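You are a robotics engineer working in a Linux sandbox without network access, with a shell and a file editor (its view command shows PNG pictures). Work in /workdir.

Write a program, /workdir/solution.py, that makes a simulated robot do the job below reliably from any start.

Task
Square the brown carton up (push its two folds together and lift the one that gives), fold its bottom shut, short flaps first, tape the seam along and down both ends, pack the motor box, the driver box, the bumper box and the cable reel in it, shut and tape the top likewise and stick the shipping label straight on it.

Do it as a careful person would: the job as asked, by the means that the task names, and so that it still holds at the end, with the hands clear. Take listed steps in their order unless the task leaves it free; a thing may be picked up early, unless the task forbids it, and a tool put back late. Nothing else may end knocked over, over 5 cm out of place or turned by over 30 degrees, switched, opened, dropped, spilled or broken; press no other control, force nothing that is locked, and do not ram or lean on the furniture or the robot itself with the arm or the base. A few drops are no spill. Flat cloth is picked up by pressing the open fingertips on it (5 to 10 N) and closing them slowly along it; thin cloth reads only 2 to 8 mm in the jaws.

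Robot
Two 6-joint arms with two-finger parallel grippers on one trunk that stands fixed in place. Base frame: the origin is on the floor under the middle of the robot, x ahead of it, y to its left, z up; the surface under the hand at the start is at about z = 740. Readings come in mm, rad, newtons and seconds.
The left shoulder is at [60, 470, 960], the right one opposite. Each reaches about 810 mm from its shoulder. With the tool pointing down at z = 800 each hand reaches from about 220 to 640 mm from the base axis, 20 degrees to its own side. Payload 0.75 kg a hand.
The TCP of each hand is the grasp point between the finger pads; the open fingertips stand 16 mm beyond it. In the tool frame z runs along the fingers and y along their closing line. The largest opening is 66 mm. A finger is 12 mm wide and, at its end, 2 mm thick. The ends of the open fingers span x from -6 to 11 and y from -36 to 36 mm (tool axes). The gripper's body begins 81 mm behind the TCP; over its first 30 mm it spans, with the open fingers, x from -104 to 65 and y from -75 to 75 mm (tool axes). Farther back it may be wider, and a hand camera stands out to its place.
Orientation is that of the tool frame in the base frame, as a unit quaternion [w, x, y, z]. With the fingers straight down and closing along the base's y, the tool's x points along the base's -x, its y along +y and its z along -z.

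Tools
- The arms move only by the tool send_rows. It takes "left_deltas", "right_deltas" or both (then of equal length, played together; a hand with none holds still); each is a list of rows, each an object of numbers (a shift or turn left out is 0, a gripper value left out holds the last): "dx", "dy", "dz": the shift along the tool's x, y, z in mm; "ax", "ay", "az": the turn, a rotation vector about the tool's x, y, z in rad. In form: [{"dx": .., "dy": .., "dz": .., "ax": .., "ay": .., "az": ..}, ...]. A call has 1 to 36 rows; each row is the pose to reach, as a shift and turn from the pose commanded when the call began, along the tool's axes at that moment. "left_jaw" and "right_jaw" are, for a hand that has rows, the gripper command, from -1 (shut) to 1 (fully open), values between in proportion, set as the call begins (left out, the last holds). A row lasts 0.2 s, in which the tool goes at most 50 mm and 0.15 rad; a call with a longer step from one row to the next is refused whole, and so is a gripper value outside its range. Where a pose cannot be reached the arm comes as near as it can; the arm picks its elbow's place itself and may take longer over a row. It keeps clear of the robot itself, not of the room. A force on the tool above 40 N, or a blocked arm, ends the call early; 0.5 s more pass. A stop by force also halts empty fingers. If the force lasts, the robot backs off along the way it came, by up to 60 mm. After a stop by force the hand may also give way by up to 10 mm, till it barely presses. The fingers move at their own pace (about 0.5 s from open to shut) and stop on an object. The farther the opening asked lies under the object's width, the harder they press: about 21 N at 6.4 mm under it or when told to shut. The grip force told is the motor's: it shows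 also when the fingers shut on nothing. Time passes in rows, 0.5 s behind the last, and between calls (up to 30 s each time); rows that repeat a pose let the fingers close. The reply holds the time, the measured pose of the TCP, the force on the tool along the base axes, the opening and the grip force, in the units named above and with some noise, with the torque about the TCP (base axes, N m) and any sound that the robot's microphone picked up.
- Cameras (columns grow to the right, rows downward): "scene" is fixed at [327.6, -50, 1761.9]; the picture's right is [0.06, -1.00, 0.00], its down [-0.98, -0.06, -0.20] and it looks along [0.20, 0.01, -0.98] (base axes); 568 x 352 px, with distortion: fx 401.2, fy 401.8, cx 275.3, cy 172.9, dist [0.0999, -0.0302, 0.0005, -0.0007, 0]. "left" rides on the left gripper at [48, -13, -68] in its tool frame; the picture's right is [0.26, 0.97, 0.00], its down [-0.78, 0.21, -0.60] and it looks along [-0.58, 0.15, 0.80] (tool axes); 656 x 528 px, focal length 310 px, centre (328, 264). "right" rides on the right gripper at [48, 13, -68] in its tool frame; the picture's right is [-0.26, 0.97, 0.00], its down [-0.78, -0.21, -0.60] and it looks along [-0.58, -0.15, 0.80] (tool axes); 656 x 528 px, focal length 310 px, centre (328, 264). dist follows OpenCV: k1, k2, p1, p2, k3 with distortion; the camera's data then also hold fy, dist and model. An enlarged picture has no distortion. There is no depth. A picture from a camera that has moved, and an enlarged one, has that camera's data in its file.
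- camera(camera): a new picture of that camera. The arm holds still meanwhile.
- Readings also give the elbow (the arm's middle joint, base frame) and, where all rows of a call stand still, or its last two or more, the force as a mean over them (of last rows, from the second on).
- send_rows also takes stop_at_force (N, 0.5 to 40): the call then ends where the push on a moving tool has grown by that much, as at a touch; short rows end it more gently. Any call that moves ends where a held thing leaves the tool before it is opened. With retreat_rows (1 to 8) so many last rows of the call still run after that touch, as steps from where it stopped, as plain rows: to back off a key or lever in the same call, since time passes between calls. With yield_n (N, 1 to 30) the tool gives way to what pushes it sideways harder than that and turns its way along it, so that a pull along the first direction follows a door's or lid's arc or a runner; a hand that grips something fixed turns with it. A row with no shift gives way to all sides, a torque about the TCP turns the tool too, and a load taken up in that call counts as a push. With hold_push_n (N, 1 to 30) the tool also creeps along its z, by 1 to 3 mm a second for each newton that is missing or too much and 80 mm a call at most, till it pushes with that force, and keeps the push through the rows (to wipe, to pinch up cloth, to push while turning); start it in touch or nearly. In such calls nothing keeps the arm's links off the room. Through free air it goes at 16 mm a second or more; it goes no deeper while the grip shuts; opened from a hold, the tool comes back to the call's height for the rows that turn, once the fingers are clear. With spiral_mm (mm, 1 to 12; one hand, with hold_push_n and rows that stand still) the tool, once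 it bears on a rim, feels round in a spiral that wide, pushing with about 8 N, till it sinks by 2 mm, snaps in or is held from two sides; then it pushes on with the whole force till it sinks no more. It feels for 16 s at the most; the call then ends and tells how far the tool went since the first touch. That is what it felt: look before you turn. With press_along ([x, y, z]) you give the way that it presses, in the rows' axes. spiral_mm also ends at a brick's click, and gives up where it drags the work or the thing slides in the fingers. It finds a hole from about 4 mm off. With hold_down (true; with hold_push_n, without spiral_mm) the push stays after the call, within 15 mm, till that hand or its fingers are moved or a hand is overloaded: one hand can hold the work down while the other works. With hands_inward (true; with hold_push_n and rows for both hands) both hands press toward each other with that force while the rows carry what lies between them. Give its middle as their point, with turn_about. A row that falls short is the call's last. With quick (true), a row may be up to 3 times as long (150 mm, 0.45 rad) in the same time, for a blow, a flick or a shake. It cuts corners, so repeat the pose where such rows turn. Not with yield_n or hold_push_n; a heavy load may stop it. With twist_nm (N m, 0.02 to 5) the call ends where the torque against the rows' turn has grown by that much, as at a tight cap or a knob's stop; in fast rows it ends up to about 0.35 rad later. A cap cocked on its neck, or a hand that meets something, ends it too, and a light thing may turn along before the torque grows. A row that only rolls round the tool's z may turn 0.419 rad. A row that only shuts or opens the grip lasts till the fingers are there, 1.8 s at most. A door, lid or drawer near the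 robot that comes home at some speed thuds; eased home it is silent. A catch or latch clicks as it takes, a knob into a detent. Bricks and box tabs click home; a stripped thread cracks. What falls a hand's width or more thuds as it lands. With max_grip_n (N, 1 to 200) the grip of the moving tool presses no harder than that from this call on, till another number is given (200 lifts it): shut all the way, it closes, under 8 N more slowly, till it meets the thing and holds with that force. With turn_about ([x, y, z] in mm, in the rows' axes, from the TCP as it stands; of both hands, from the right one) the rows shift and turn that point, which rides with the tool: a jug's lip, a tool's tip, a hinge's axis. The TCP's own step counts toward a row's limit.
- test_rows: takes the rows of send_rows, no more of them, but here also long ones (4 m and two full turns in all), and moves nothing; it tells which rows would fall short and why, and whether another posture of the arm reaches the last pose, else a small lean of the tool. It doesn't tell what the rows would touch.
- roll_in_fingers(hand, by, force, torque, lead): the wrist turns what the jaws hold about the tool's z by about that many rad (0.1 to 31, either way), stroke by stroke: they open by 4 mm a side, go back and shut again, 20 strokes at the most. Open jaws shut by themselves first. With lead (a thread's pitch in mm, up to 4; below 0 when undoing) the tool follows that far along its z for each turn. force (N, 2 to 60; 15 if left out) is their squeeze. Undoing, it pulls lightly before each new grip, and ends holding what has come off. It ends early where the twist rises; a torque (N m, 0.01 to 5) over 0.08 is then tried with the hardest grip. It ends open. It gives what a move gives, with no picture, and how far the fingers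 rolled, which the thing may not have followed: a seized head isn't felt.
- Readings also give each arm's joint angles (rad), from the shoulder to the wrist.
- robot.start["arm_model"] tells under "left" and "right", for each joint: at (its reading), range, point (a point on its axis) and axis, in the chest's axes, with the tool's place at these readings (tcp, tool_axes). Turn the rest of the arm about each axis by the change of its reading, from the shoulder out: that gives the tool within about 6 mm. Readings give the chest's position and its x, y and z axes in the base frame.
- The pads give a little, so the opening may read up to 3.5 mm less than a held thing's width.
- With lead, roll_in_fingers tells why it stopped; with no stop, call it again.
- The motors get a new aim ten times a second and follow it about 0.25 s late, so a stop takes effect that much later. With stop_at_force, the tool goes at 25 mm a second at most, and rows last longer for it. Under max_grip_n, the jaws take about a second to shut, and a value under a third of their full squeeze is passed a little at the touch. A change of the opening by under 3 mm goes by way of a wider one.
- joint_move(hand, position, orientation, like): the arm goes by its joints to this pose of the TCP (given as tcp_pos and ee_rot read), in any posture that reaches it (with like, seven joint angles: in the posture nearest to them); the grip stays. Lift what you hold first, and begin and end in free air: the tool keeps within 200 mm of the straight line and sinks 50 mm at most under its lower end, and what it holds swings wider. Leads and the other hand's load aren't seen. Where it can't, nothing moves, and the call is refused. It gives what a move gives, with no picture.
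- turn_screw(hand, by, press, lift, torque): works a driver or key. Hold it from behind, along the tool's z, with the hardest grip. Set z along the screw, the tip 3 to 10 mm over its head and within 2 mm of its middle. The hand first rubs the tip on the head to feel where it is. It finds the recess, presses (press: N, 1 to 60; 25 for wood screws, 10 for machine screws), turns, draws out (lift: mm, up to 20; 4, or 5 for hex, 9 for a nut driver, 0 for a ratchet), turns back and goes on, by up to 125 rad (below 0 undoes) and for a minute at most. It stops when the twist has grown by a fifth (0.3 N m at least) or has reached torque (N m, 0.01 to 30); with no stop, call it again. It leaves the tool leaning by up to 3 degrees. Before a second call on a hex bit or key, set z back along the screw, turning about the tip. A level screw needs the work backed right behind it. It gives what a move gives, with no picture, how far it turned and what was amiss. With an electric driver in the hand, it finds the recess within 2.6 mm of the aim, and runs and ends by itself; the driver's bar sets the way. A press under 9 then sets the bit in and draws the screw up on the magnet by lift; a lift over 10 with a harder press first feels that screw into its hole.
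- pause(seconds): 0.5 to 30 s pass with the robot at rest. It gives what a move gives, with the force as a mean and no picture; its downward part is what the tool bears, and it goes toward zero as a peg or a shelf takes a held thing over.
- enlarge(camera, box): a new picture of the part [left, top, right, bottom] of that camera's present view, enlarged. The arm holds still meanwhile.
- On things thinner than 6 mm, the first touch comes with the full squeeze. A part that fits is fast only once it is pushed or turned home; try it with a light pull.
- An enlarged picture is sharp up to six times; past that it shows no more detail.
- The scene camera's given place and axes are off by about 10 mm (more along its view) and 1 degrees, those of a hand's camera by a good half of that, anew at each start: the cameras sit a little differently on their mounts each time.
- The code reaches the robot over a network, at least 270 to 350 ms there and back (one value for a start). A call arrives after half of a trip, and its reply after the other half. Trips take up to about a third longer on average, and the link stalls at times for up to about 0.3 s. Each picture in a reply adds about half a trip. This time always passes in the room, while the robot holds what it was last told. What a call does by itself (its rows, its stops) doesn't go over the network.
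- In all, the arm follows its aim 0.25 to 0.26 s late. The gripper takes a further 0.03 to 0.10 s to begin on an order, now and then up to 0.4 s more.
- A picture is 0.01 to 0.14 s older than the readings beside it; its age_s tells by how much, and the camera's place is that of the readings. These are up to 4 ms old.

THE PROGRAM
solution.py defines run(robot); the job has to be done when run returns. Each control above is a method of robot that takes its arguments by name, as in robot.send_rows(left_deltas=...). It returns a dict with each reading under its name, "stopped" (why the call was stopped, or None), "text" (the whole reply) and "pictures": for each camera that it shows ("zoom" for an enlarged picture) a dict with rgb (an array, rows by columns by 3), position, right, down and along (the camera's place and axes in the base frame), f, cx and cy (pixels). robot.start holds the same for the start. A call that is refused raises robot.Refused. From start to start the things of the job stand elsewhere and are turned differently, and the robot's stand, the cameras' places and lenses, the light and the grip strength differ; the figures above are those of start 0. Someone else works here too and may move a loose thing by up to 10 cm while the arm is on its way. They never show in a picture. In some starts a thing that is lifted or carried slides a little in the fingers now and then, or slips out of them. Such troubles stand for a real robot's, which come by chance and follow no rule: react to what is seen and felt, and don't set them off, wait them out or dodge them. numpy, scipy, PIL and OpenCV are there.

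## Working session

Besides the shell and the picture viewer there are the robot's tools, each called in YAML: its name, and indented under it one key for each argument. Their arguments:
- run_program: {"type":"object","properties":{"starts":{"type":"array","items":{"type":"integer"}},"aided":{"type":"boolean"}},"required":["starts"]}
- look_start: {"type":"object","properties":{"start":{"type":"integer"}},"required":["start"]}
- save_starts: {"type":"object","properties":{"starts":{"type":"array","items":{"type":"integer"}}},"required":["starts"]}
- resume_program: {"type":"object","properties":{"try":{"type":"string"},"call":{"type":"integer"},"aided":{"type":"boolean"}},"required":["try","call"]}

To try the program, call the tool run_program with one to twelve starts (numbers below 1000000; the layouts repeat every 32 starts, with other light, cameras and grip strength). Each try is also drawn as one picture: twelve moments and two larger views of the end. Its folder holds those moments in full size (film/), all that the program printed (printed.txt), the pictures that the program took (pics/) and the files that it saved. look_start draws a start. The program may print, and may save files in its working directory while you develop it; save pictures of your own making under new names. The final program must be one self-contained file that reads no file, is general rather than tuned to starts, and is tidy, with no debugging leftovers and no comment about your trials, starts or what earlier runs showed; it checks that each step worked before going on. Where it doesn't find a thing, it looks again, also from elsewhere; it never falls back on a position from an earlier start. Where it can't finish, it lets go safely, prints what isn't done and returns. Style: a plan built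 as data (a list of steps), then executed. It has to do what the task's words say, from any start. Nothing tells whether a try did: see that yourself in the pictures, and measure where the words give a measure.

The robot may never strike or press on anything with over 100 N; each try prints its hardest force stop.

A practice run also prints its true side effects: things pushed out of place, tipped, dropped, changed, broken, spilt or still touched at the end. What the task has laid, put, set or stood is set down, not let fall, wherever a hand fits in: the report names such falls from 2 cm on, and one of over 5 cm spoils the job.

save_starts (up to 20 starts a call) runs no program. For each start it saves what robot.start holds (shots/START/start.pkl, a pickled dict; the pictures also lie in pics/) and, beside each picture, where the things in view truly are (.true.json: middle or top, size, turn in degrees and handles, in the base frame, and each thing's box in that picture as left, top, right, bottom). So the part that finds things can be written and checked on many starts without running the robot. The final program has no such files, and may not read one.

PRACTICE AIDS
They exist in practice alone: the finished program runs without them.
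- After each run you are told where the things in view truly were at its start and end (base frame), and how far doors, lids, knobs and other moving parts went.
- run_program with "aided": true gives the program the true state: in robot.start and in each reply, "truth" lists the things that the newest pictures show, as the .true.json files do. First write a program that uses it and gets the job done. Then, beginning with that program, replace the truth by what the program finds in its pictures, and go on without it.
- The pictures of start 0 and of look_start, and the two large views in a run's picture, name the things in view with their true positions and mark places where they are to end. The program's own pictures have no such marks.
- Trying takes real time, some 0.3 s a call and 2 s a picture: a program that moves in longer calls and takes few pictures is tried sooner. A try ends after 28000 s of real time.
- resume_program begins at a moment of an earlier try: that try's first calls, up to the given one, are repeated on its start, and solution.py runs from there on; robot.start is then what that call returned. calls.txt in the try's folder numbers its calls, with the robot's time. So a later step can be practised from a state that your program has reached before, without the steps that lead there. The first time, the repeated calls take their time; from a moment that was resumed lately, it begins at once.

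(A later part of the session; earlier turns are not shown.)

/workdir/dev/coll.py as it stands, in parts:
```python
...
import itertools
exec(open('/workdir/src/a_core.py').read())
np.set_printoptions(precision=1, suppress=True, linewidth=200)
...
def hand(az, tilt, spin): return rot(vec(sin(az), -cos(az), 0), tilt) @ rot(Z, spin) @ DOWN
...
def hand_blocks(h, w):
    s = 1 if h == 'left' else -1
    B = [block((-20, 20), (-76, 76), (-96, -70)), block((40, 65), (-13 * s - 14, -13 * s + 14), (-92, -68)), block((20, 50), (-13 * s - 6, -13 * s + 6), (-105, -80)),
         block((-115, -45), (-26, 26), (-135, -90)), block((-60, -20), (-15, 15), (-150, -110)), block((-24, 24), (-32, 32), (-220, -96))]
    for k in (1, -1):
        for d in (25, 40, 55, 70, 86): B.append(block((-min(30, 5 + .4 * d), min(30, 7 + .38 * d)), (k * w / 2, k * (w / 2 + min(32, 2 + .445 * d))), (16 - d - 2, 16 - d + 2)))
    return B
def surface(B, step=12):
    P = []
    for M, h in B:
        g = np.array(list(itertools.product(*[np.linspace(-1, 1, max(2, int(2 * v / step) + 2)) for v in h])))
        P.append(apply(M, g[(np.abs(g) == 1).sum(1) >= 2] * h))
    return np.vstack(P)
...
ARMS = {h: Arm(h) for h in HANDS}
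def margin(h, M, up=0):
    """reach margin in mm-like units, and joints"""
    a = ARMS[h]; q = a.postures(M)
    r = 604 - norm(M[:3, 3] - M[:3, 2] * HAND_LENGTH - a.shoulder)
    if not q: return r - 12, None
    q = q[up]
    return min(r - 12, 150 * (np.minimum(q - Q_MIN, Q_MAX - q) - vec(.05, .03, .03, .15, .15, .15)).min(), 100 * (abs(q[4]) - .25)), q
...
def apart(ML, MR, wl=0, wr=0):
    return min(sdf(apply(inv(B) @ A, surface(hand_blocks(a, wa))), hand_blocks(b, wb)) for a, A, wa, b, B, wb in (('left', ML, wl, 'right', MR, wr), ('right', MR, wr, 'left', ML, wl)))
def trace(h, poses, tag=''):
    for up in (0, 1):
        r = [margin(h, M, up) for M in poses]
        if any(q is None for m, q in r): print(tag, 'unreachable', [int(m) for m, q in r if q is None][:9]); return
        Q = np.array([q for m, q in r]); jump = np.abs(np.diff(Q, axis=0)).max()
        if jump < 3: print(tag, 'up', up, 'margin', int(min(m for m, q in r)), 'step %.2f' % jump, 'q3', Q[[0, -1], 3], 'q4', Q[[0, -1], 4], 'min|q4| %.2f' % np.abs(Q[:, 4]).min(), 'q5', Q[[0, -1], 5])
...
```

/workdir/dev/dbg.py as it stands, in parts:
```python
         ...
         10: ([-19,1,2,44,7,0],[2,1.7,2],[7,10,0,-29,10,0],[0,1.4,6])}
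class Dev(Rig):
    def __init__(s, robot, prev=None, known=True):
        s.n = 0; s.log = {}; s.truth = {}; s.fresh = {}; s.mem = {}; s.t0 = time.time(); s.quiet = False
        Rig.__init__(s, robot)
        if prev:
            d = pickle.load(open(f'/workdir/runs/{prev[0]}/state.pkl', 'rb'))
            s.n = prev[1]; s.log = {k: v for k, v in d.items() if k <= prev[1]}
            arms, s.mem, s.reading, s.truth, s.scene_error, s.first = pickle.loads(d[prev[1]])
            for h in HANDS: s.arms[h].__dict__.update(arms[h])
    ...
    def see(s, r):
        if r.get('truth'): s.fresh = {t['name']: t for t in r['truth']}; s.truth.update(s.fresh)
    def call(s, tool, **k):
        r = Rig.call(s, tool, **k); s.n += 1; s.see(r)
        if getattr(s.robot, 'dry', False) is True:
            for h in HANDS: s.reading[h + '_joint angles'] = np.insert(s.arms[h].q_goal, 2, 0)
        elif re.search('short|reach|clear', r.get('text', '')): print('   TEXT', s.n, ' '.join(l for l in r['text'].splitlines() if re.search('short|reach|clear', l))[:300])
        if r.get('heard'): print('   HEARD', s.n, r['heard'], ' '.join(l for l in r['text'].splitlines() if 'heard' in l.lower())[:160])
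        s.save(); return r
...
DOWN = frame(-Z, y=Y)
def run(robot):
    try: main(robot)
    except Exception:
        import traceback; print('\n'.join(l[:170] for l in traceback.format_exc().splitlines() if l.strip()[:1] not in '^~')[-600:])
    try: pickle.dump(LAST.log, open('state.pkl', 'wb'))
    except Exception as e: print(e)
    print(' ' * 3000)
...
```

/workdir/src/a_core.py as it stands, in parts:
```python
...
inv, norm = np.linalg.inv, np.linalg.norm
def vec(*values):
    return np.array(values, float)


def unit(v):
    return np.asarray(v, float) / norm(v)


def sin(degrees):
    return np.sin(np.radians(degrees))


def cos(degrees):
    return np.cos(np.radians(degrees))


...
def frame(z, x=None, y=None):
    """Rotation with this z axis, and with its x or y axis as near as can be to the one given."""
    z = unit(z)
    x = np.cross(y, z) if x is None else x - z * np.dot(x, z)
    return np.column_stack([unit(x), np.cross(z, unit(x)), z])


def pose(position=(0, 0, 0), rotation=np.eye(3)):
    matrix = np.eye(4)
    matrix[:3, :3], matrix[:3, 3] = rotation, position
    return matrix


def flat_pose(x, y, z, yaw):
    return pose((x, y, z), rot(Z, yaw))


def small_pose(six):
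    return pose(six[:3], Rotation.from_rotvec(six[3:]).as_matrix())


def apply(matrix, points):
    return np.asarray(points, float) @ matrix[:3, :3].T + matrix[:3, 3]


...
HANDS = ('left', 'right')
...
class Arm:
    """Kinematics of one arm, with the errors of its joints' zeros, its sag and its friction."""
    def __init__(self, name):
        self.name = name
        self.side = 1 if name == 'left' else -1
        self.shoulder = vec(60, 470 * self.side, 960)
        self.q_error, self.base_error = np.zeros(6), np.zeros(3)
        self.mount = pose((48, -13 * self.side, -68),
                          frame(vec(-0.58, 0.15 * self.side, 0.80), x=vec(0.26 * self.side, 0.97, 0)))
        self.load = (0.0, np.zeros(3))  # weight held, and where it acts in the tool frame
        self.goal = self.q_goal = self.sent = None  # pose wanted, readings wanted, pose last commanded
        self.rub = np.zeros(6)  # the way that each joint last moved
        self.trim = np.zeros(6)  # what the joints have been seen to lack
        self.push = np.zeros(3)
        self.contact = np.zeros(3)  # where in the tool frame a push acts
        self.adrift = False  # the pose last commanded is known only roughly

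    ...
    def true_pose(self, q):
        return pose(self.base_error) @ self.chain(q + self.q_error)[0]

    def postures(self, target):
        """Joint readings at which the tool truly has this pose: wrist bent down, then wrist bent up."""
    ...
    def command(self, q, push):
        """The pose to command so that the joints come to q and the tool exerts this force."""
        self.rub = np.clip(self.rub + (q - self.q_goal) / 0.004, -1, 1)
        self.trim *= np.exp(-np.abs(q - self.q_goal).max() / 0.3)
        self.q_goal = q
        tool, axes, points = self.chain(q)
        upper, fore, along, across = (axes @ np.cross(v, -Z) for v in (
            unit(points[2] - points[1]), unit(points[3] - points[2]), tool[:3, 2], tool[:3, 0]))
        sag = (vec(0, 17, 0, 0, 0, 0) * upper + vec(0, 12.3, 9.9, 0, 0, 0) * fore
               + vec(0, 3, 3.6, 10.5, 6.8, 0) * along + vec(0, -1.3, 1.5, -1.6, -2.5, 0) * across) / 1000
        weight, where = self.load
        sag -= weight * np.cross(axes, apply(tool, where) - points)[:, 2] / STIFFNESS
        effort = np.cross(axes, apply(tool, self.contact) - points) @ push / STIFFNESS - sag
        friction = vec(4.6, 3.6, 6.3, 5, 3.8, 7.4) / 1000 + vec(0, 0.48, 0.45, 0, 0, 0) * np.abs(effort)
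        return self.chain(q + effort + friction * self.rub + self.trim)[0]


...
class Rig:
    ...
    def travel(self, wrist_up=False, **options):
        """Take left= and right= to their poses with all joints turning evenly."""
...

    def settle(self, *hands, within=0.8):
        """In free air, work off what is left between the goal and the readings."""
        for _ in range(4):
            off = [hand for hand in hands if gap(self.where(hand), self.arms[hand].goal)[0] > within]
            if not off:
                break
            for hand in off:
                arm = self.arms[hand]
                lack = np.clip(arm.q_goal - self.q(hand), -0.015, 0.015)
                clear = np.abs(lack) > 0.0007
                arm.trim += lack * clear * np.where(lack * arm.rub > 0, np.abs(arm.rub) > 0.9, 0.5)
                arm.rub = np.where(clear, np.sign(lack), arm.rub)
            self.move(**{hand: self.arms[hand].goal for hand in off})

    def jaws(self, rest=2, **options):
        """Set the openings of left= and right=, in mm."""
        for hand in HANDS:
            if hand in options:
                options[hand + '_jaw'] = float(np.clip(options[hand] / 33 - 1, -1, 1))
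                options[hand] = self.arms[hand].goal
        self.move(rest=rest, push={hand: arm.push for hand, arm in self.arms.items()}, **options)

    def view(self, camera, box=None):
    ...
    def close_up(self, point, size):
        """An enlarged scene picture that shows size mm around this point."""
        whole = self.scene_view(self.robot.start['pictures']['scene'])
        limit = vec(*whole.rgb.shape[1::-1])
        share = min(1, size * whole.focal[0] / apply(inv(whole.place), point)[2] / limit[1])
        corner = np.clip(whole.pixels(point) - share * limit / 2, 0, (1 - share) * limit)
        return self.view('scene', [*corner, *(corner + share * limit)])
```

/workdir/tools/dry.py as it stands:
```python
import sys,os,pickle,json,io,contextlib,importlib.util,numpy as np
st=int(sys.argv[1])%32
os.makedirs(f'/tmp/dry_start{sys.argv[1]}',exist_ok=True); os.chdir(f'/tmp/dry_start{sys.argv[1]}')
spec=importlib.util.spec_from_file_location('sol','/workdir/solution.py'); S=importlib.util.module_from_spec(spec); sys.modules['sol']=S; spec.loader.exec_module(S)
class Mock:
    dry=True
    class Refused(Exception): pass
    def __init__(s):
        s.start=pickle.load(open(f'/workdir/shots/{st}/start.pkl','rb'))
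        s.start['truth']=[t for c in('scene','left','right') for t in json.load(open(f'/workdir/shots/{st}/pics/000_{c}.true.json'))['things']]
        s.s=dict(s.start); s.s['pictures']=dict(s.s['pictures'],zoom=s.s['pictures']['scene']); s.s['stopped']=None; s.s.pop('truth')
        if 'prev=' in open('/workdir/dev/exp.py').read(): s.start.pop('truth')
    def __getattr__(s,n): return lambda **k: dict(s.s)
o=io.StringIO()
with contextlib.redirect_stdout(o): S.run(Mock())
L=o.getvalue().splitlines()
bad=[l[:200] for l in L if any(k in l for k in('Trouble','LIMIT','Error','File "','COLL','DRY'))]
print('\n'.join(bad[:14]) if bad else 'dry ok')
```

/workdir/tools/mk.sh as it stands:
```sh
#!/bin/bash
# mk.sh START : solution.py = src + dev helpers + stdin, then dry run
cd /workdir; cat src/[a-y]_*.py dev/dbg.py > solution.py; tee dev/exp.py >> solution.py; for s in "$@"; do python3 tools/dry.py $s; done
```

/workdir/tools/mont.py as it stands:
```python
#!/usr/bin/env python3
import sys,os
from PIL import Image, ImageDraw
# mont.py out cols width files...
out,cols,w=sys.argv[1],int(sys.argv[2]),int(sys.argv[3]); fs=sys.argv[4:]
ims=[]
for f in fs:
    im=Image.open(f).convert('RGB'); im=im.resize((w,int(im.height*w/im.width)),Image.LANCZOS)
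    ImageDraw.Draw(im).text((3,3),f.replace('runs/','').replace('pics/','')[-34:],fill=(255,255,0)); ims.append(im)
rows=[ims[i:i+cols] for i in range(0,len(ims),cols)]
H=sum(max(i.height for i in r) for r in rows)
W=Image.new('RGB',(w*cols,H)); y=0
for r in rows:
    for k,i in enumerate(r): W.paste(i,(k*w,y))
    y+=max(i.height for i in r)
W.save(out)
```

View /workdir/v/a.png

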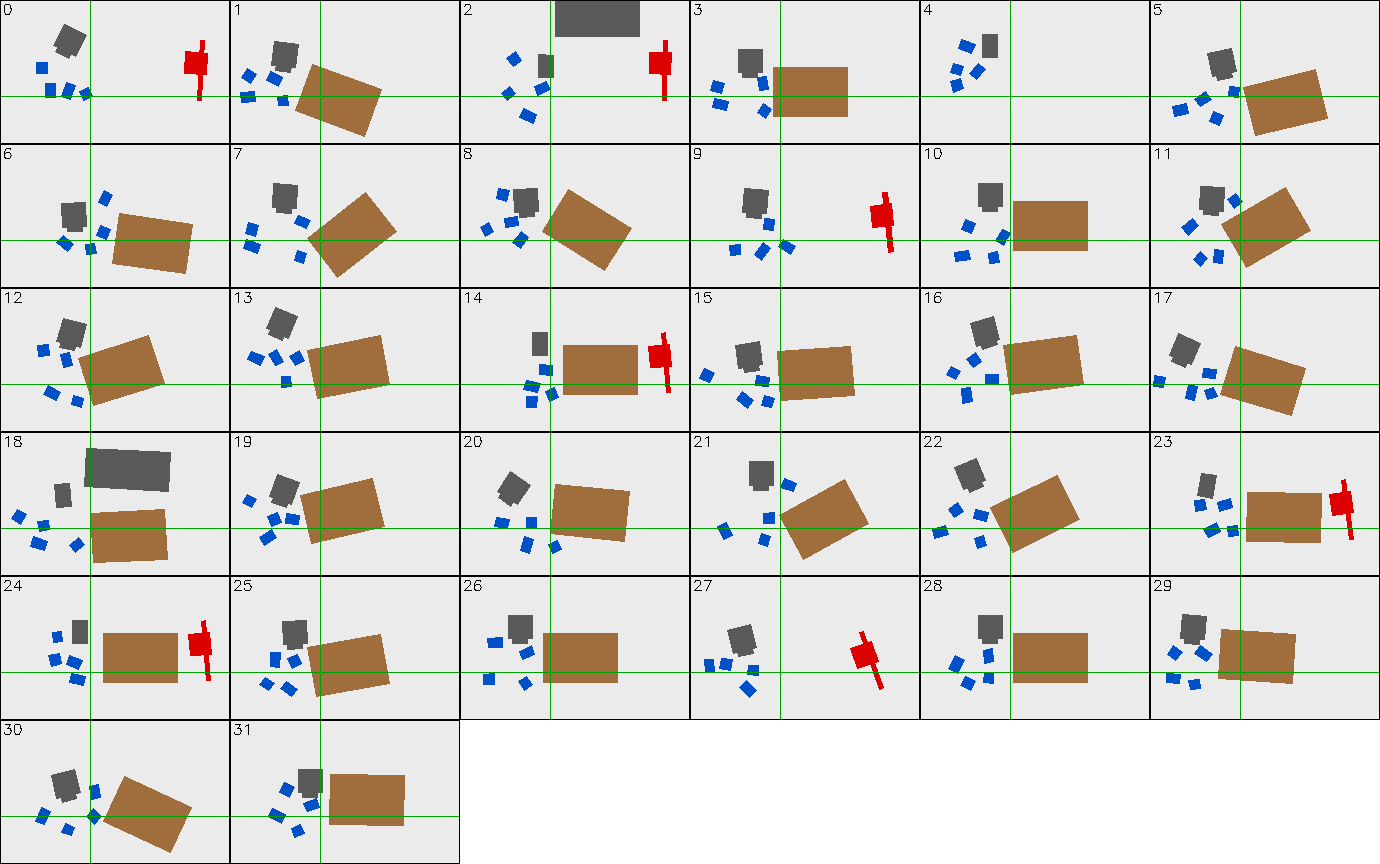

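View /workdir/v/all0.png

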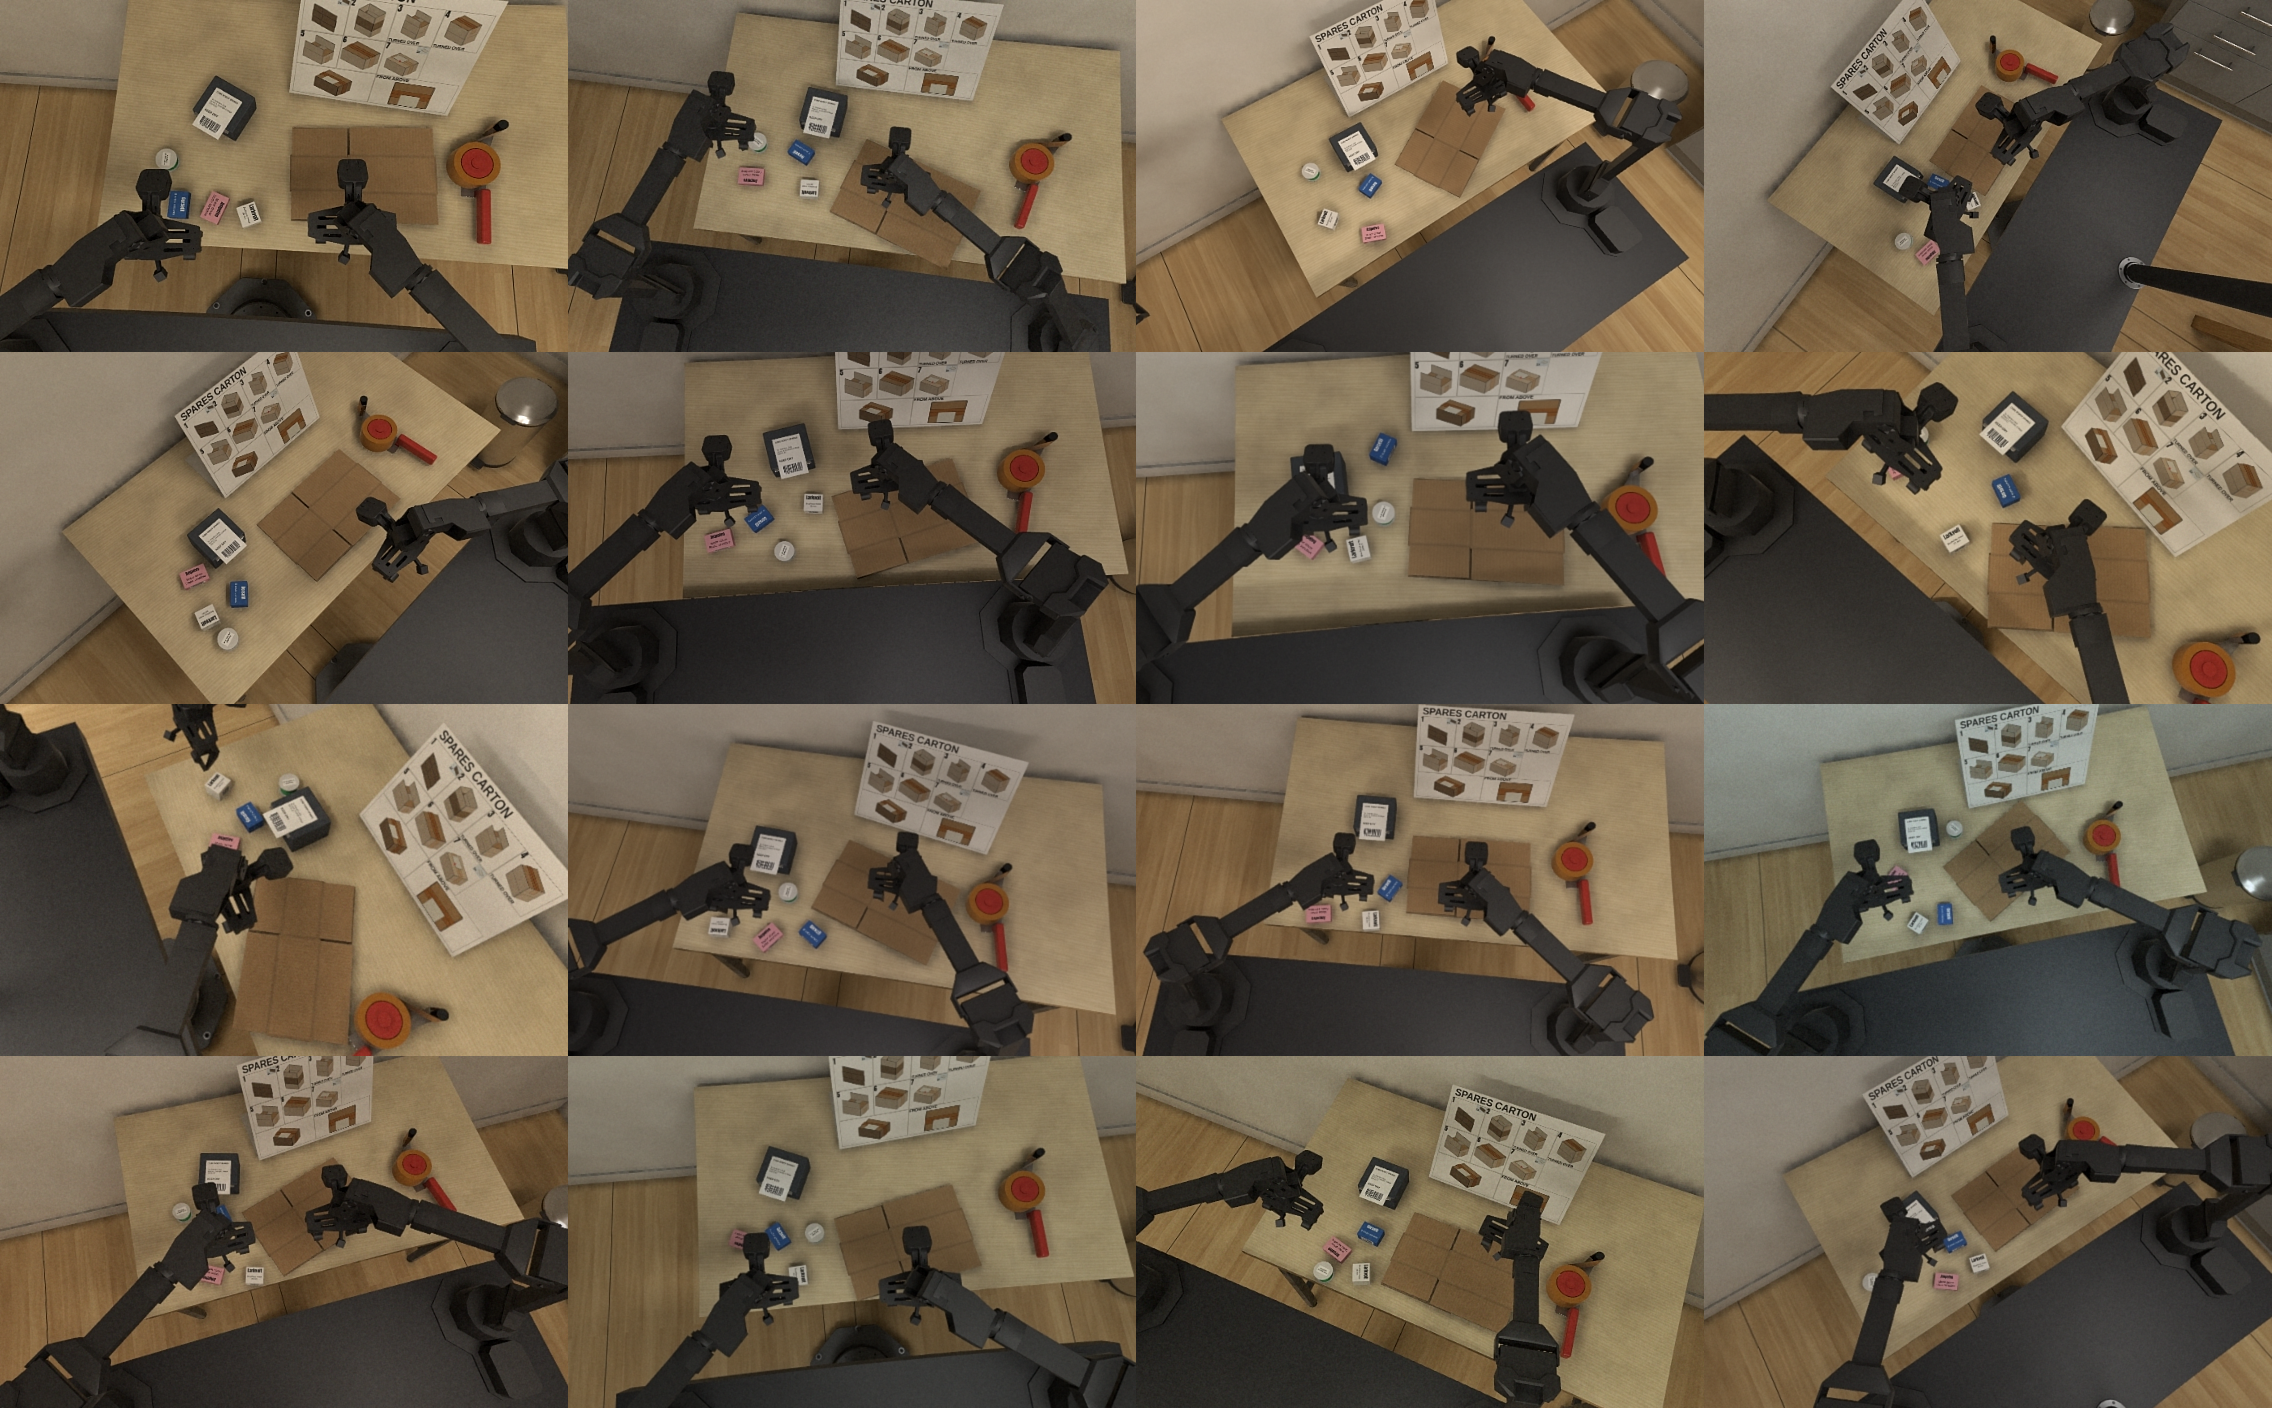

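```bash
cd /workdir && tools/mont.py v/a.png 3 520 shots/0/pics/000_right.png shots/10/pics/000_right.png shots/5/pics/000_right.png shots/0/pics/000_left.png shots/10/pics/000_left.png shots/13/pics/000_left.png; python3 -c "
import cv2,scipy,numpy; print(cv2.__version__,scipy.__version__,numpy.__version__)
import pickle,numpy as np
np.set_printoptions(precision=2,suppress=True,linewidth=200)
for s in range(32):
    d=pickle.load(open(f'shots/{s}/start.pkl','rb'))
    print(s,d['left_tcp_pos'],d['right_tcp_pos'],d['chest position'],[round(d['pictures'][c]['f']) for c in ('left','right','scene')], np.round(d['pictures']['scene']['position']))
"
```

```text
4.12.0 1.16.1 2.3.5
0 [324.4, 140.4, 1009.7] [372.3, -187.8, 975.8] [-0.1, 0.0, 960.2] [310, 310, 401] [ 328.  -50. 1762.]
1 [389.0, 348.1, 1078.6] [349.6, -34.8, 993.7] [0.1, -0.0, 959.9] [310, 310, 469] [  96.   44. 2082.]
2 [366.0, 662.9, 1003.0] [397.1, -317.9, 1007.0] [0.0, -0.0, 959.9] [310, 310, 372] [  70.  116. 1926.]
3 [318.3, 155.2, 1040.9] [279.9, -69.4, 1076.8] [0.1, -0.1, 960.0] [310, 310, 283] [ 232.  182. 1769.]
4 [313.8, 728.2, 992.6] [274.8, -89.4, 1050.4] [-0.2, 0.0, 960.1] [310, 310, 438] [ 251.  288. 1934.]
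5 [371.7, 189.9, 986.4] [388.8, -148.0, 969.9] [-0.2, 0.1, 959.9] [310, 310, 381] [ 162.  -54. 1817.]
6 [352.2, 13.1, 987.1] [359.3, -294.9, 1042.3] [0.1, 0.0, 960.0] [310, 310, 425] [ 164. -117. 1768.]
7 [301.6, 185.2, 1074.2] [339.3, -92.9, 984.6] [-0.1, 0.1, 960.1] [310, 310, 453] [ 164.  -96. 1799.]
8 [418.3, 237.8, 999.5] [340.9, -87.7, 975.1] [0.1, 0.1, 959.9] [310, 310, 418] [ 330. -348. 1705.]
9 [337.6, 104.1, 1001.0] [426.1, -246.7, 989.3] [0.0, -0.1, 959.9] [310, 310, 469] [  59. -176. 2046.]
10 [331.0, 122.7, 992.2] [309.5, -170.8, 1064.7] [-0.0, -0.0, 960.0] [310, 310, 469] [  77.  -65. 2132.]
11 [358.3, 216.2, 1027.2] [327.9, -130.8, 1003.6] [0.2, -0.1, 960.2] [310, 310, 325] [ 215.   17. 1813.]
12 [329.3, 129.4, 1034.8] [322.5, -143.5, 997.1] [0.1, -0.0, 959.8] [310, 310, 336] [ 124.   59. 1771.]
13 [358.3, 214.8, 976.4] [338.3, -96.9, 1022.5] [-0.0, -0.1, 960.0] [310, 310, 371] [ 315.   53. 1820.]
14 [333.9, 115.3, 1042.9] [475.0, -351.1, 967.8] [-0.0, -0.0, 960.0] [310, 310, 469] [  18. -312. 2034.]
15 [373.9, 185.8, 973.4] [323.1, -142.7, 1007.2] [-0.0, 0.1, 959.8] [310, 310, 318] [ 178.  161. 1768.]
16 [388.5, 152.5, 947.2] [376.2, -180.3, 974.7] [0.1, 0.1, 959.9] [310, 310, 469] [  28. -164. 2142.]
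17 [430.7, 257.4, 996.4] [347.2, -56.3, 979.2] [0.1, 0.0, 960.0] [310, 310, 371] [ 165.  322. 1725.]
18 [310.3, 170.5, 1064.7] [391.8, -140.8, 974.9] [0.0, 0.1, 959.9] [310, 310, 469] [ -73. -150. 2058.]
19 [374.6, 292.6, 1077.9] [344.8, -67.3, 985.3] [0.0, 0.2, 959.9] [310, 310, 359] [ 254.   95. 1759.]
20 [328.5, 131.3, 1010.9] [317.6, -155.6, 1035.1] [-0.1, 0.0, 959.8] [310, 310, 435] [ 210.  -11. 1742.]
21 [329.4, 128.0, 1008.5] [266.2, -113.7, 1072.4] [0.1, 0.0, 959.9] [310, 310, 433] [ 324. -301. 1809.]
22 [333.3, 252.4, 1018.9] [345.5, -67.1, 983.2] [0.0, -0.1, 959.9] [310, 310, 469] [ -26.   75. 2096.]
23 [340.1, 96.5, 1020.1] [405.7, -228.5, 1004.5] [-0.1, 0.1, 960.2] [310, 310, 469] [  -0.  110. 2036.]
24 [327.3, 134.5, 1045.0] [449.0, -301.2, 979.9] [0.1, 0.2, 960.0] [310, 310, 365] [ 295.  -95. 1793.]
25 [315.2, 162.3, 1065.4] [278.4, -76.2, 1034.0] [-0.0, 0.1, 960.0] [310, 310, 320] [ 267.  -34. 1788.]
26 [375.1, 183.0, 969.5] [334.7, -109.8, 1025.8] [0.1, 0.0, 960.0] [310, 310, 364] [ 285.  -29. 1774.]
27 [362.0, 207.8, 1010.5] [345.4, -64.2, 970.4] [0.1, 0.0, 960.1] [310, 310, 437] [ 238. -258. 1773.]
28 [332.8, 118.6, 1041.2] [328.8, -129.1, 1016.1] [-0.0, -0.0, 959.8] [310, 310, 412] [ 281. -283. 1747.]
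29 [343.2, 239.2, 1034.4] [351.2, -16.2, 1019.3] [0.1, 0.0, 960.0] [310, 310, 362] [ 263.  234. 1729.]
30 [342.2, 85.9, 1019.3] [430.0, -294.8, 991.1] [-0.0, 0.0, 959.9] [310, 310, 410] [ 109.  -33. 1727.]
31 [332.4, 119.5, 1040.4] [369.4, -194.1, 1024.6] [-0.1, 0.0, 960.1] [310, 310, 469] [ 263. -119. 1770.]
```

View /workdir/v/a.png

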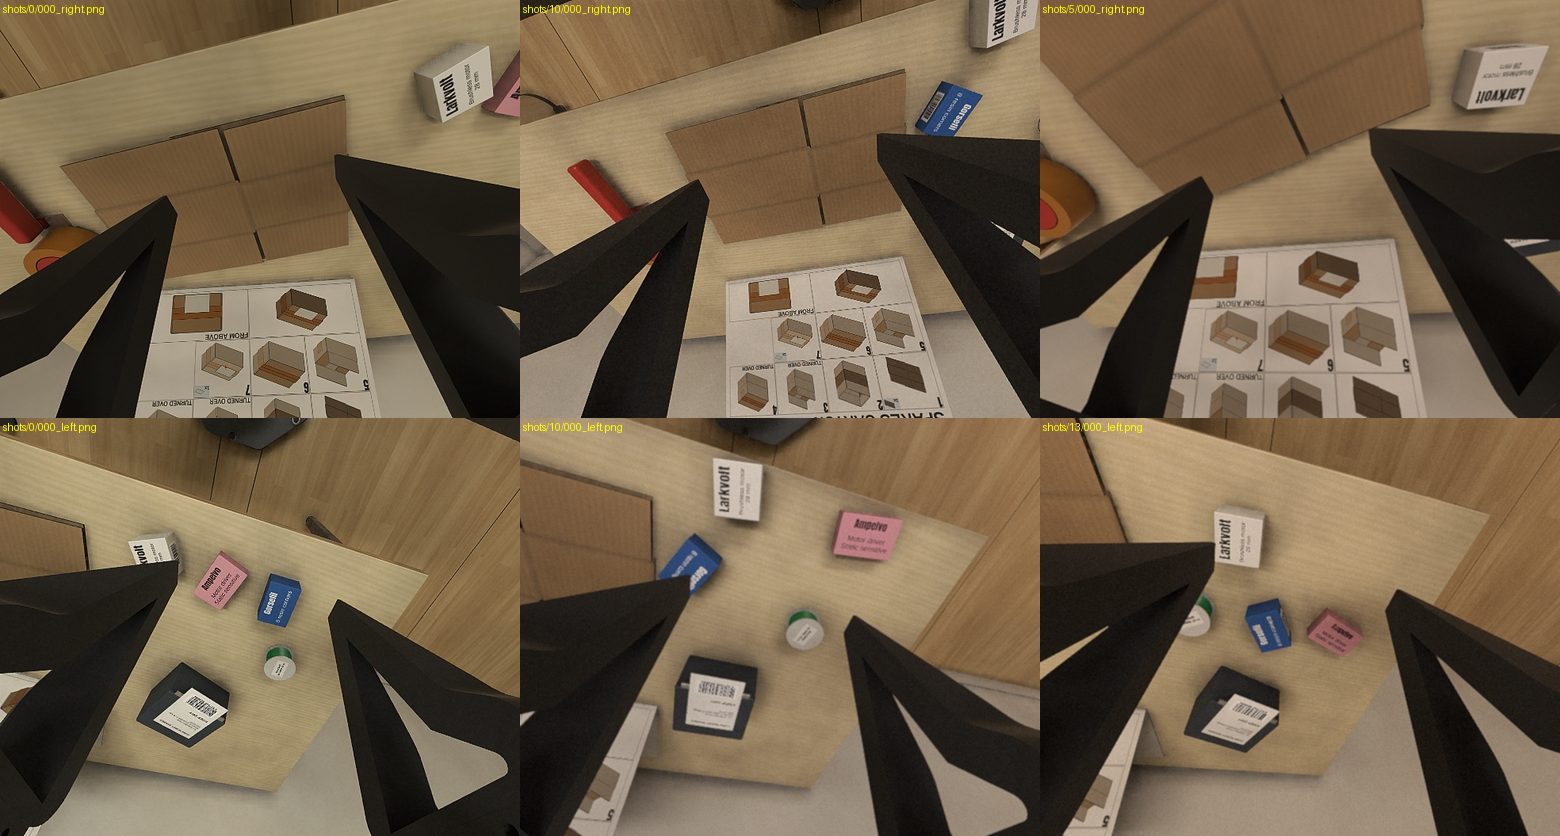

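```bash
cd /workdir && ls runs/044_start10/pics runs/049_start10/pics runs/050_start10/pics runs/038_start10/pics runs/030_start10/pics runs/033_start10/pics| grep -v json | tr '\n' ' '; P() { ls runs/$1_start10/pics/*.png | grep -v /000_ | sed -n "$2"; }; tools/mont.py v/a.png 4 400 $(P 044 '1,4p') $(P 049 '1,4p') $(P 030 '$p') $(P 033 '3p') $(P 038 '4p;8p') $(P 050 '1,4p')
```

```text
runs/030_start10/pics: 000_left.png 000_right.png 000_scene.png 010_zoom.png 022_zoom.png 025_zoom.png 027_zoom.png 030_zoom.png 032_zoom.png 036_zoom.png  runs/033_start10/pics: 038_zoom.png 046_zoom.png 048_zoom.png 052_zoom.png 059_zoom.png 061_zoom.png 066_zoom.png 068_zoom.png 073_zoom.png 075_zoom.png  runs/038_start10/pics: 091_zoom.png 097_zoom.png 102_zoom.png 106_zoom.png 111_zoom.png 117_zoom.png 119_zoom.png 122_zoom.png 125_zoom.png 129_left.png 133_zoom.png 134_left.png 139_right.png  runs/044_start10/pics: 135_left.png 140_right.png 146_right.png 150_right.png  runs/049_start10/pics: 000_left.png 000_right.png 000_scene.png 005_zoom.png 006_zoom.png 010_zoom.png 011_left.png 015_zoom.png 016_left.png 018_zoom.png 019_left.png 022_zoom.png 023_left.png 025_zoom.png 026_left.png 029_zoom.png 031_zoom.png 034_zoom.png 036_zoom.png 037_zoom.png 038_left.png  runs/050_start10/pics: 171_right.png 173_left.png 179_zoom.png 186_right.png 192_zoom.png 194_zoom.png 196_zoom.png 198_zoom.png 200_zoom.png 202_zoom.png 205_zoom.png 207_zoom.png 
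```

View /workdir/v/a.png

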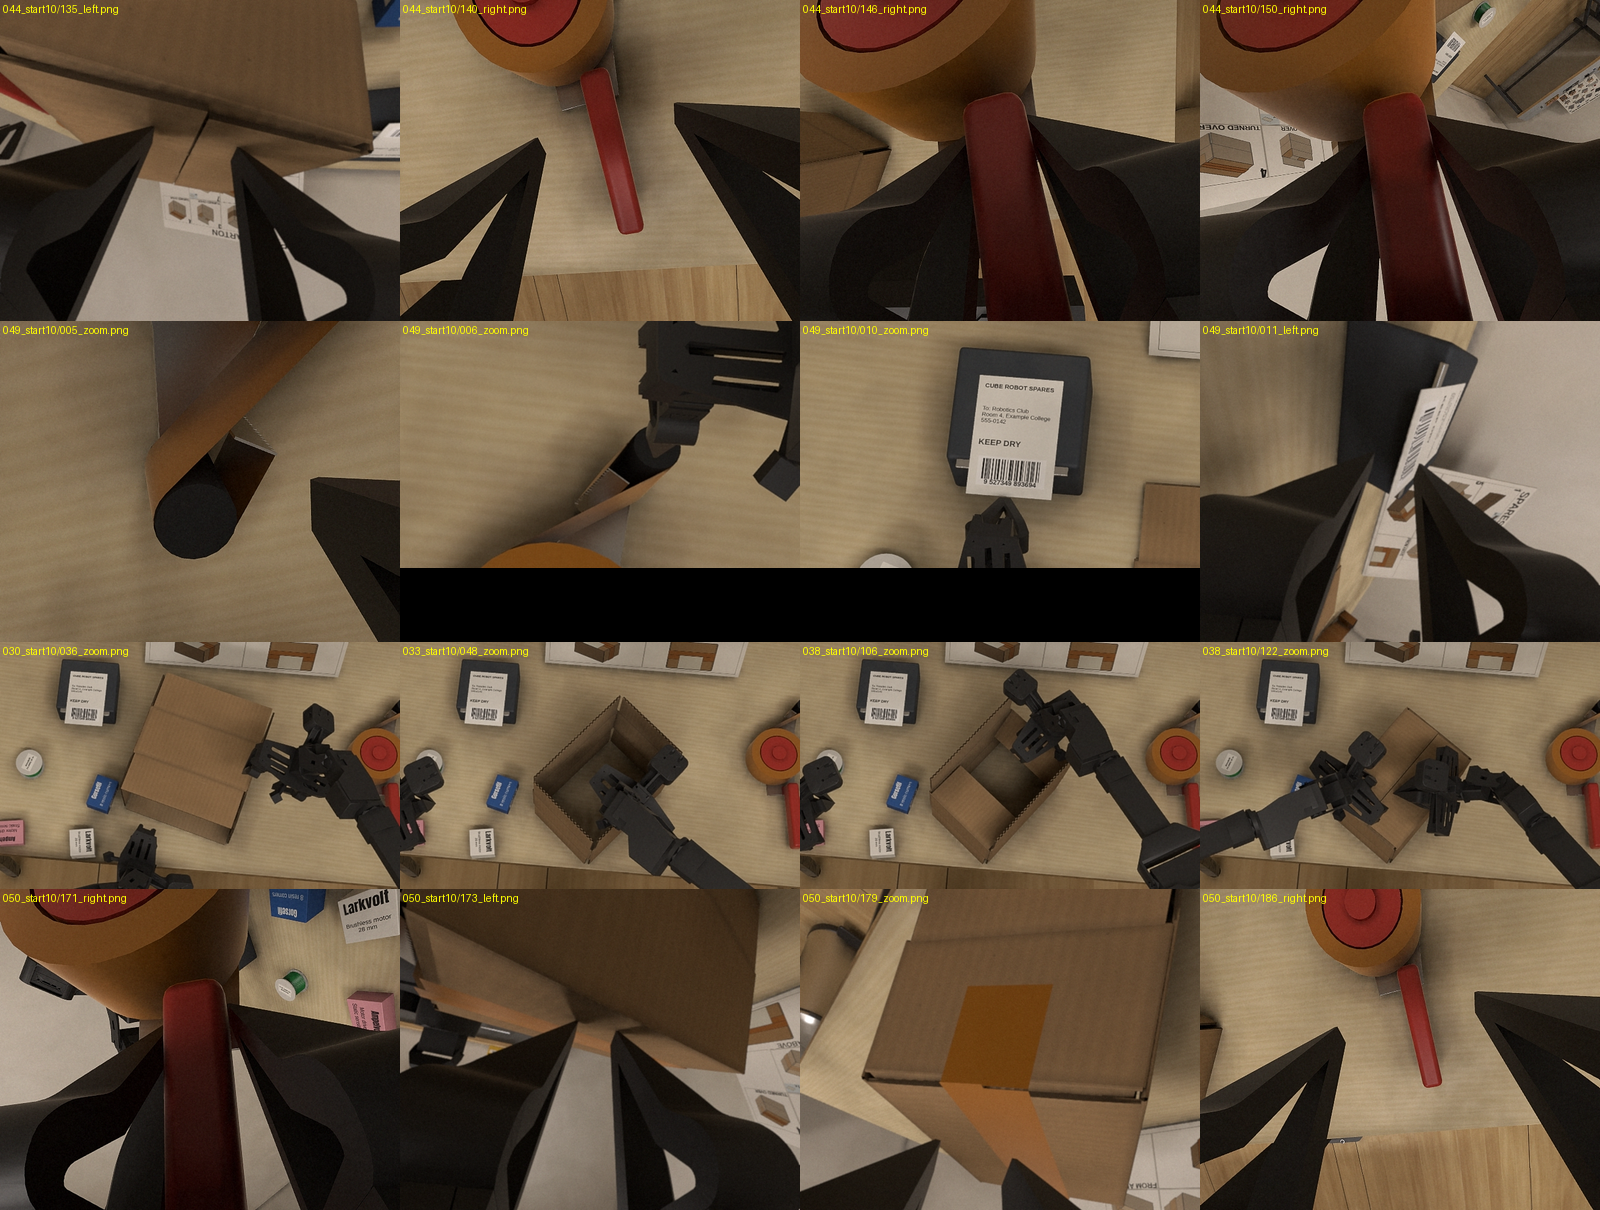

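```bash
cd /workdir && cat > /tmp/cov.py <<'E'
import os; os.environ['OMP_NUM_THREADS']='1'
exec(open('dev/coll.py').read())
rng=np.random.default_rng(0)
# params per arm: q6, base3, mount6 ; landmarks known up to planar pose (3) each
SIG=np.r_[np.array([15,5,5,40,40,40])/1000,5,5,3,5,5,5,.01,.01,.01]
C=flat_pose(450,-130,748,0)
t=np.linspace(0,1,6)[:,None]
cor=np.array([(124,110,0),(124,-260,0),(-124,-260,0),(-124,110,0),(124,110,0)])
PTS=apply(C,np.vstack([a+(b-a)*t[:-1] for a,b in zip(cor,cor[1:])]))
def armof(h,p):
    a=Arm(h); a.q_error=p[:6]; a.base_error=p[6:9]; a.mount=a.mount@small_pose(p[9:15]); return a
def proj(h,p,q,P):
    a=armof(h,p); L=apply(inv(a.true_pose(q)@a.mount),P); return L[:,:2]/L[:,2:]*310+(328,264),L[:,2]
def info(h,q):
    u,z=proj(h,np.zeros(15),q,PTS); ok=(z>30)&(u[:,0]>10)&(u[:,0]<646)&(u[:,1]>10)&((u[:,1]<185)|((abs(u[:,0]-328)<70)&(u[:,1]<518)))
    if ok.sum()<10: return None
    J=np.array([((proj(h,np.eye(15)[i]*SIG*1e-3,q,PTS[ok])[0]-u[ok])*1e3/np.hypot(.7,1.0*310/z[ok])[:,None]).ravel() for i in range(15)]).T
    return J.T@J, ok.sum()
def work(h):
    if h=='right': W=[pose((380,-330,760),hand(70,25,160)),pose((420,-145,900),hand(40,16,50)),pose((420,-145,790),hand(45,25,45)),pose((420,-145,790),hand(-135,25,-150)),pose((380,-200,900),hand(-20,70,70)),pose((420,-200,1000),hand(40,80,-50))]
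    else: W=[pose((380,-50,760),hand(-20,45,70)),pose((380,-90,900),hand(-45,38,-45)),pose((400,150,760),hand(0,0,0)),pose((400,150,760),hand(0,0,-100)),pose((550,100,815),hand(0,62,90))]
    o=[]
    for M in W:
        q=Arm(h).postures(M)[0]
        o.append(np.array([(armof(h,np.eye(15)[i]*SIG*1e-3).true_pose(q)[:3,3]-M[:3,3])*1e3 for i in range(15)]).T)
    return np.vstack(o)
def aim(h,eye,target,spin):
    m=Arm(h).mount; v=unit(m[:3,2]-0.45*m[:3,1]); R=frame(vec(*target)-eye,x=-vec(cos(spin),sin(spin),0))@frame(v,x=X).T
    return pose(eye-R@m[:3,3],R)
for h in HANDS:
    W=work(h); cand=[]
    while len(cand)<500:
        eye=np.round(vec(rng.uniform(300,520),rng.uniform(-420,200),rng.uniform(950,1120)),-1); spin=rng.integers(-12,12)*15
        M=aim(h,eye,(450,-205,748),spin); m,q=margin(h,M)
        if m<10 or abs(q[3])>1.6 or abs(q[5])>2.3: continue
        P=apply(M,surface(hand_blocks(h,66),40))
        if P[:,2].min()<880 or P[:,0].min()<230 or P[:,0].max()>620: continue
        I=info(h,q)
        if I: cand.append((I[0],eye,spin,q,I[1]))
    def cost(S): return np.sqrt(np.trace(W@inv(np.eye(15)+sum(cand[i][0] for i in S))@W.T)/len(W)*3)
    for n in (2,3,4,5,6):
        S=list(range(n))
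        for it in range(3):
            for k in range(n): S[k]=min(range(len(cand)),key=lambda i: cost(S[:k]+[i]+S[k+1:]) if i not in S[:k]+S[k+1:] else 9e9)
        print(h,n,'%.2f'%cost(S), 'random %.2f'%np.median([cost(rng.choice(len(cand),n)) for _ in range(30)]))
        if n in(4,5):
            for i in S: print('    ',cand[i][1],cand[i][2],cand[i][3],cand[i][4])
E
python3 /tmp/cov.py
```

```text
left 2 3.94 random 5.18
left 3 2.14 random 3.09
left 4 1.25 random 2.58
     [300. 160. 990.] -60 [ 0.8  0.1  2.   0.9  0.5 -0.9] 17
     [ 400.  140. 1040.] 120 [0.7 0.1 2.1 1.6 0.5 1.7] 19
     [ 310. -120. 1030.] 45 [ 1.1  0.7  0.9 -0.1  1.   1.9] 10
     [440. 150. 980.] 30 [ 0.4  0.6  1.5  1.3  1.2 -0. ] 17
left 5 1.10 random 2.26
     [ 320.  100. 1060.] 90 [0.8 0.1 2.1 1.6 0.4 0.8] 15
     [310. 180. 990.] -75 [ 0.8  0.   2.1  0.9  0.5 -1.3] 17
     [ 300.   10. 1100.] -60 [ 1.1  0.6  0.8 -0.   1.4 -0. ] 16
     [440. 150. 980.] 30 [ 0.4  0.6  1.5  1.3  1.2 -0. ] 17
     [520. 180. 980.] -120 [ 0.5  0.6  1.3  0.9  1.1 -2.2] 16
left 6 0.98 random 1.93
right 2 3.29 random 5.00
right 3 1.41 random 2.85
right 4 1.05 random 2.24
     [ 400. -390. 1020.] -135 [-0.  -0.2  2.4  1.   0.8  1.8] 10
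     [310. -30. 950.] -15 [ 1.1  0.8  0.9 -0.5  1.8  1.2] 11
     [ 320. -360. 1010.] 60 [ 0.4 -0.2  2.2  0.3  0.8 -0.9] 12
     [ 460. -410.  990.] -45 [-0.1  0.5  1.6  0.8  1.5  0.2] 10
right 5 0.85 random 1.93
     [ 310. -400.  950.] 60 [ 0.1 -0.2  2.4  0.9  0.6 -1.6] 14
     [310. -30. 950.] -15 [ 1.1  0.8  0.9 -0.5  1.8  1.2] 11
     [ 440. -420. 1020.] -30 [-0.1  0.4  1.6  0.8  1.5  0. ] 12
     [ 300. -270. 1020.] 45 [ 0.7 -0.1  2.  -0.2  0.9 -0. ] 11
     [ 400. -100. 1040.] 150 [ 1.   0.7  1.  -0.5  1.7 -1.6] 10
right 6 0.79 random 1.55
```

```bash
cd /workdir && df -h . | tail -1 && du -sh runs && python3 - <<'E'
import re
s=open('src/a_core.py').read()
a=s.index("    def settle("); b=s.index("    def jaws(")
s=s[:a]+s[b:]
s=s.replace("        self.trim = np.zeros(6)  # what the joints have been seen to lack\n","").replace("        self.trim *= np.exp(-np.abs(q - self.q_goal).max() / 0.3)\n","").replace(" + self.trim)",")")
open('src/a_core.py','w').write(s)
s=open('dev/dbg.py').read()
s=s.replace("s.n += 1; s.see(r)\n","""s.n += 1; s.see(r)
        for c, p in (r.get('pictures') or {}).items():
            SHOTS.append(dict(n=s.n, camera=k.get('camera', c), picture={a: b for a, b in p.items() if a != 'rgb'}, reading={a: b for a, b in s.reading.items() if a not in ('pictures', 'truth', 'text', 'arm_model')}, truth=r.get('truth')))
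""").replace("class Dev(Rig):","SHOTS = []\nclass Dev(Rig):").replace("    try: pickle.dump(LAST.log","    pickle.dump(SHOTS, open('shots.pkl', 'wb'))\n    try: pickle.dump(LAST.log")
open('dev/dbg.py','w').write(s)
E
tools/mk.sh 1 7 <<'E'
def sight(b,h,eye,target,spin):
    m=b.arms[h].mount; v=unit(m[:3,2]-0.45*m[:3,1]); R=frame(vec(*target)-eye,x=-vec(cos(spin),sin(spin),0))@frame(v,x=X).T
    return pose(eye-R@m[:3,3],R)
def main(robot):
    b=Dev(robot,known=False)
    P={h:pose((270,500*b.arms[h].side,1080),DOWN) for h in HANDS}
    b.travel(**P); b.view('scene'); T=b.truth
    t=T['brown carton']; c=apply(flat_pose(*t['centre'][:2],748,t['yaw']+90),(0,-75,0))
    goods=np.array([T[n]['centre'] for n in('motor box','driver box','bumper box','cable reel') if n in T]); lab=T['shipping label']['centre']
    g=T.get('red tape gun',dict(centre=(500,-520,769),yaw=0))
    b.close_up(c,460); b.close_up(goods.mean(0),420); b.close_up(vec(*lab),240); b.close_up(vec(*g['centre']),380)
    L=[((320,100,1060),90),((440,150,980),30),((300,10,1100),-60),((520,180,980),-120),((310,200,990),-75)]
    R=[((310,-400,950),60),((300,-270,1020),45),((440,-420,1020),-30),((400,-390,1020),-135),((320,-80,960),-15)]
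    for l,r in zip(L,R):
        b.travel(left=sight(b,'left',vec(*l[0]),c,l[1]),right=sight(b,'right',vec(*r[0]),c,r[1]),rest=1)
        b.view('left'); b.view('right')
    G=flat_pose(*g['centre'][:2],769,g['yaw'])@pose((36.5,9.5,0))
    b.travel(left=sight(b,'left',vec(330,300,1020),(goods.mean(0)+lab)/2,0),right=P['right'],rest=1); b.view('left')
    b.travel(left=sight(b,'left',vec(lab[0]-170,lab[1]+40,950),lab,0),right=sight(b,'right',apply(G,(-90,-20,230)),apply(G,(0,-20,0)),0),rest=1); b.view('left'); b.view('right')
E
cat > /tmp/ap.py <<'E'
exec(open('dev/coll.py').read())
def sight(h,eye,target,spin):
    m=ARMS[h].mount; v=unit(m[:3,2]-0.45*m[:3,1]); R=frame(vec(*target)-eye,x=-vec(cos(spin),sin(spin),0))@frame(v,x=X).T
    return pose(eye-R@m[:3,3],R)
L=[((320,100,1060),90),((440,150,980),30),((300,10,1100),-60),((520,180,980),-120),((310,200,990),-75)]
R=[((310,-400,950),60),((300,-270,1020),45),((440,-420,1020),-30),((400,-390,1020),-135),((320,-80,960),-15)]
for c in [(350,-80,748),(530,-80,748),(350,-320,748),(530,-320,748)]:
    Q={h:[ARMS[h].postures(M)[0] for M in [pose((270,500*ARMS[h].side,1080),DOWN)]+[sight(h,vec(*e),c,s) for e,s in V]] for h,V in(('left',L),('right',R))}
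    o=[]
    for i in range(5):
        Ms=[[ARMS[h].true_pose(Q[h][i]+(Q[h][i+1]-Q[h][i])*t) for h in HANDS] for t in np.linspace(0,1,6)]
        P=np.vstack([apply(M,surface(hand_blocks(h,66),40)) for m in Ms for h,M in zip(HANDS,m)])
        o.append((int(min(apart(*m,66,66) for m in Ms)),int(P[:,2].min()),int(P[:,0].min()),int(P[:,0].max())))
    print(c,o); print(np.array(Q['left'])[1:,3:].ravel(),np.array(Q['right'])[1:,3:].ravel())
E
python3 /tmp/ap.py
```

```text
/dev/vda        252G  2.2G   80G   3% /
614M	runs
  File "/workdir/solution.py", line 488, in main
  File "/workdir/solution.py", line 302, in travel
  File "/workdir/solution.py", line 414, in solve
  File "/workdir/solution.py", line 169, in solve
    raise Trouble(f'the {self.name} arm cannot reach {np.round(target[:3, 3])}')
sol.Trouble: the left arm cannot reach [ 339.  -33. 1039.]
dry okTraceback (most recent call last):
  File "/tmp/ap.py", line 8, in <module>
    Q={h:[ARMS[h].postures(M)[0] for M in [pose((270,500*ARMS[h].side,1080),DOWN)]+[sight(h,vec(*e),c,s) for e,s in V]] for h,V in(('left',L),('right',R))}
          ~~~~~~~~~~~~~~~~~~~^^^
IndexError: list index out of range
```

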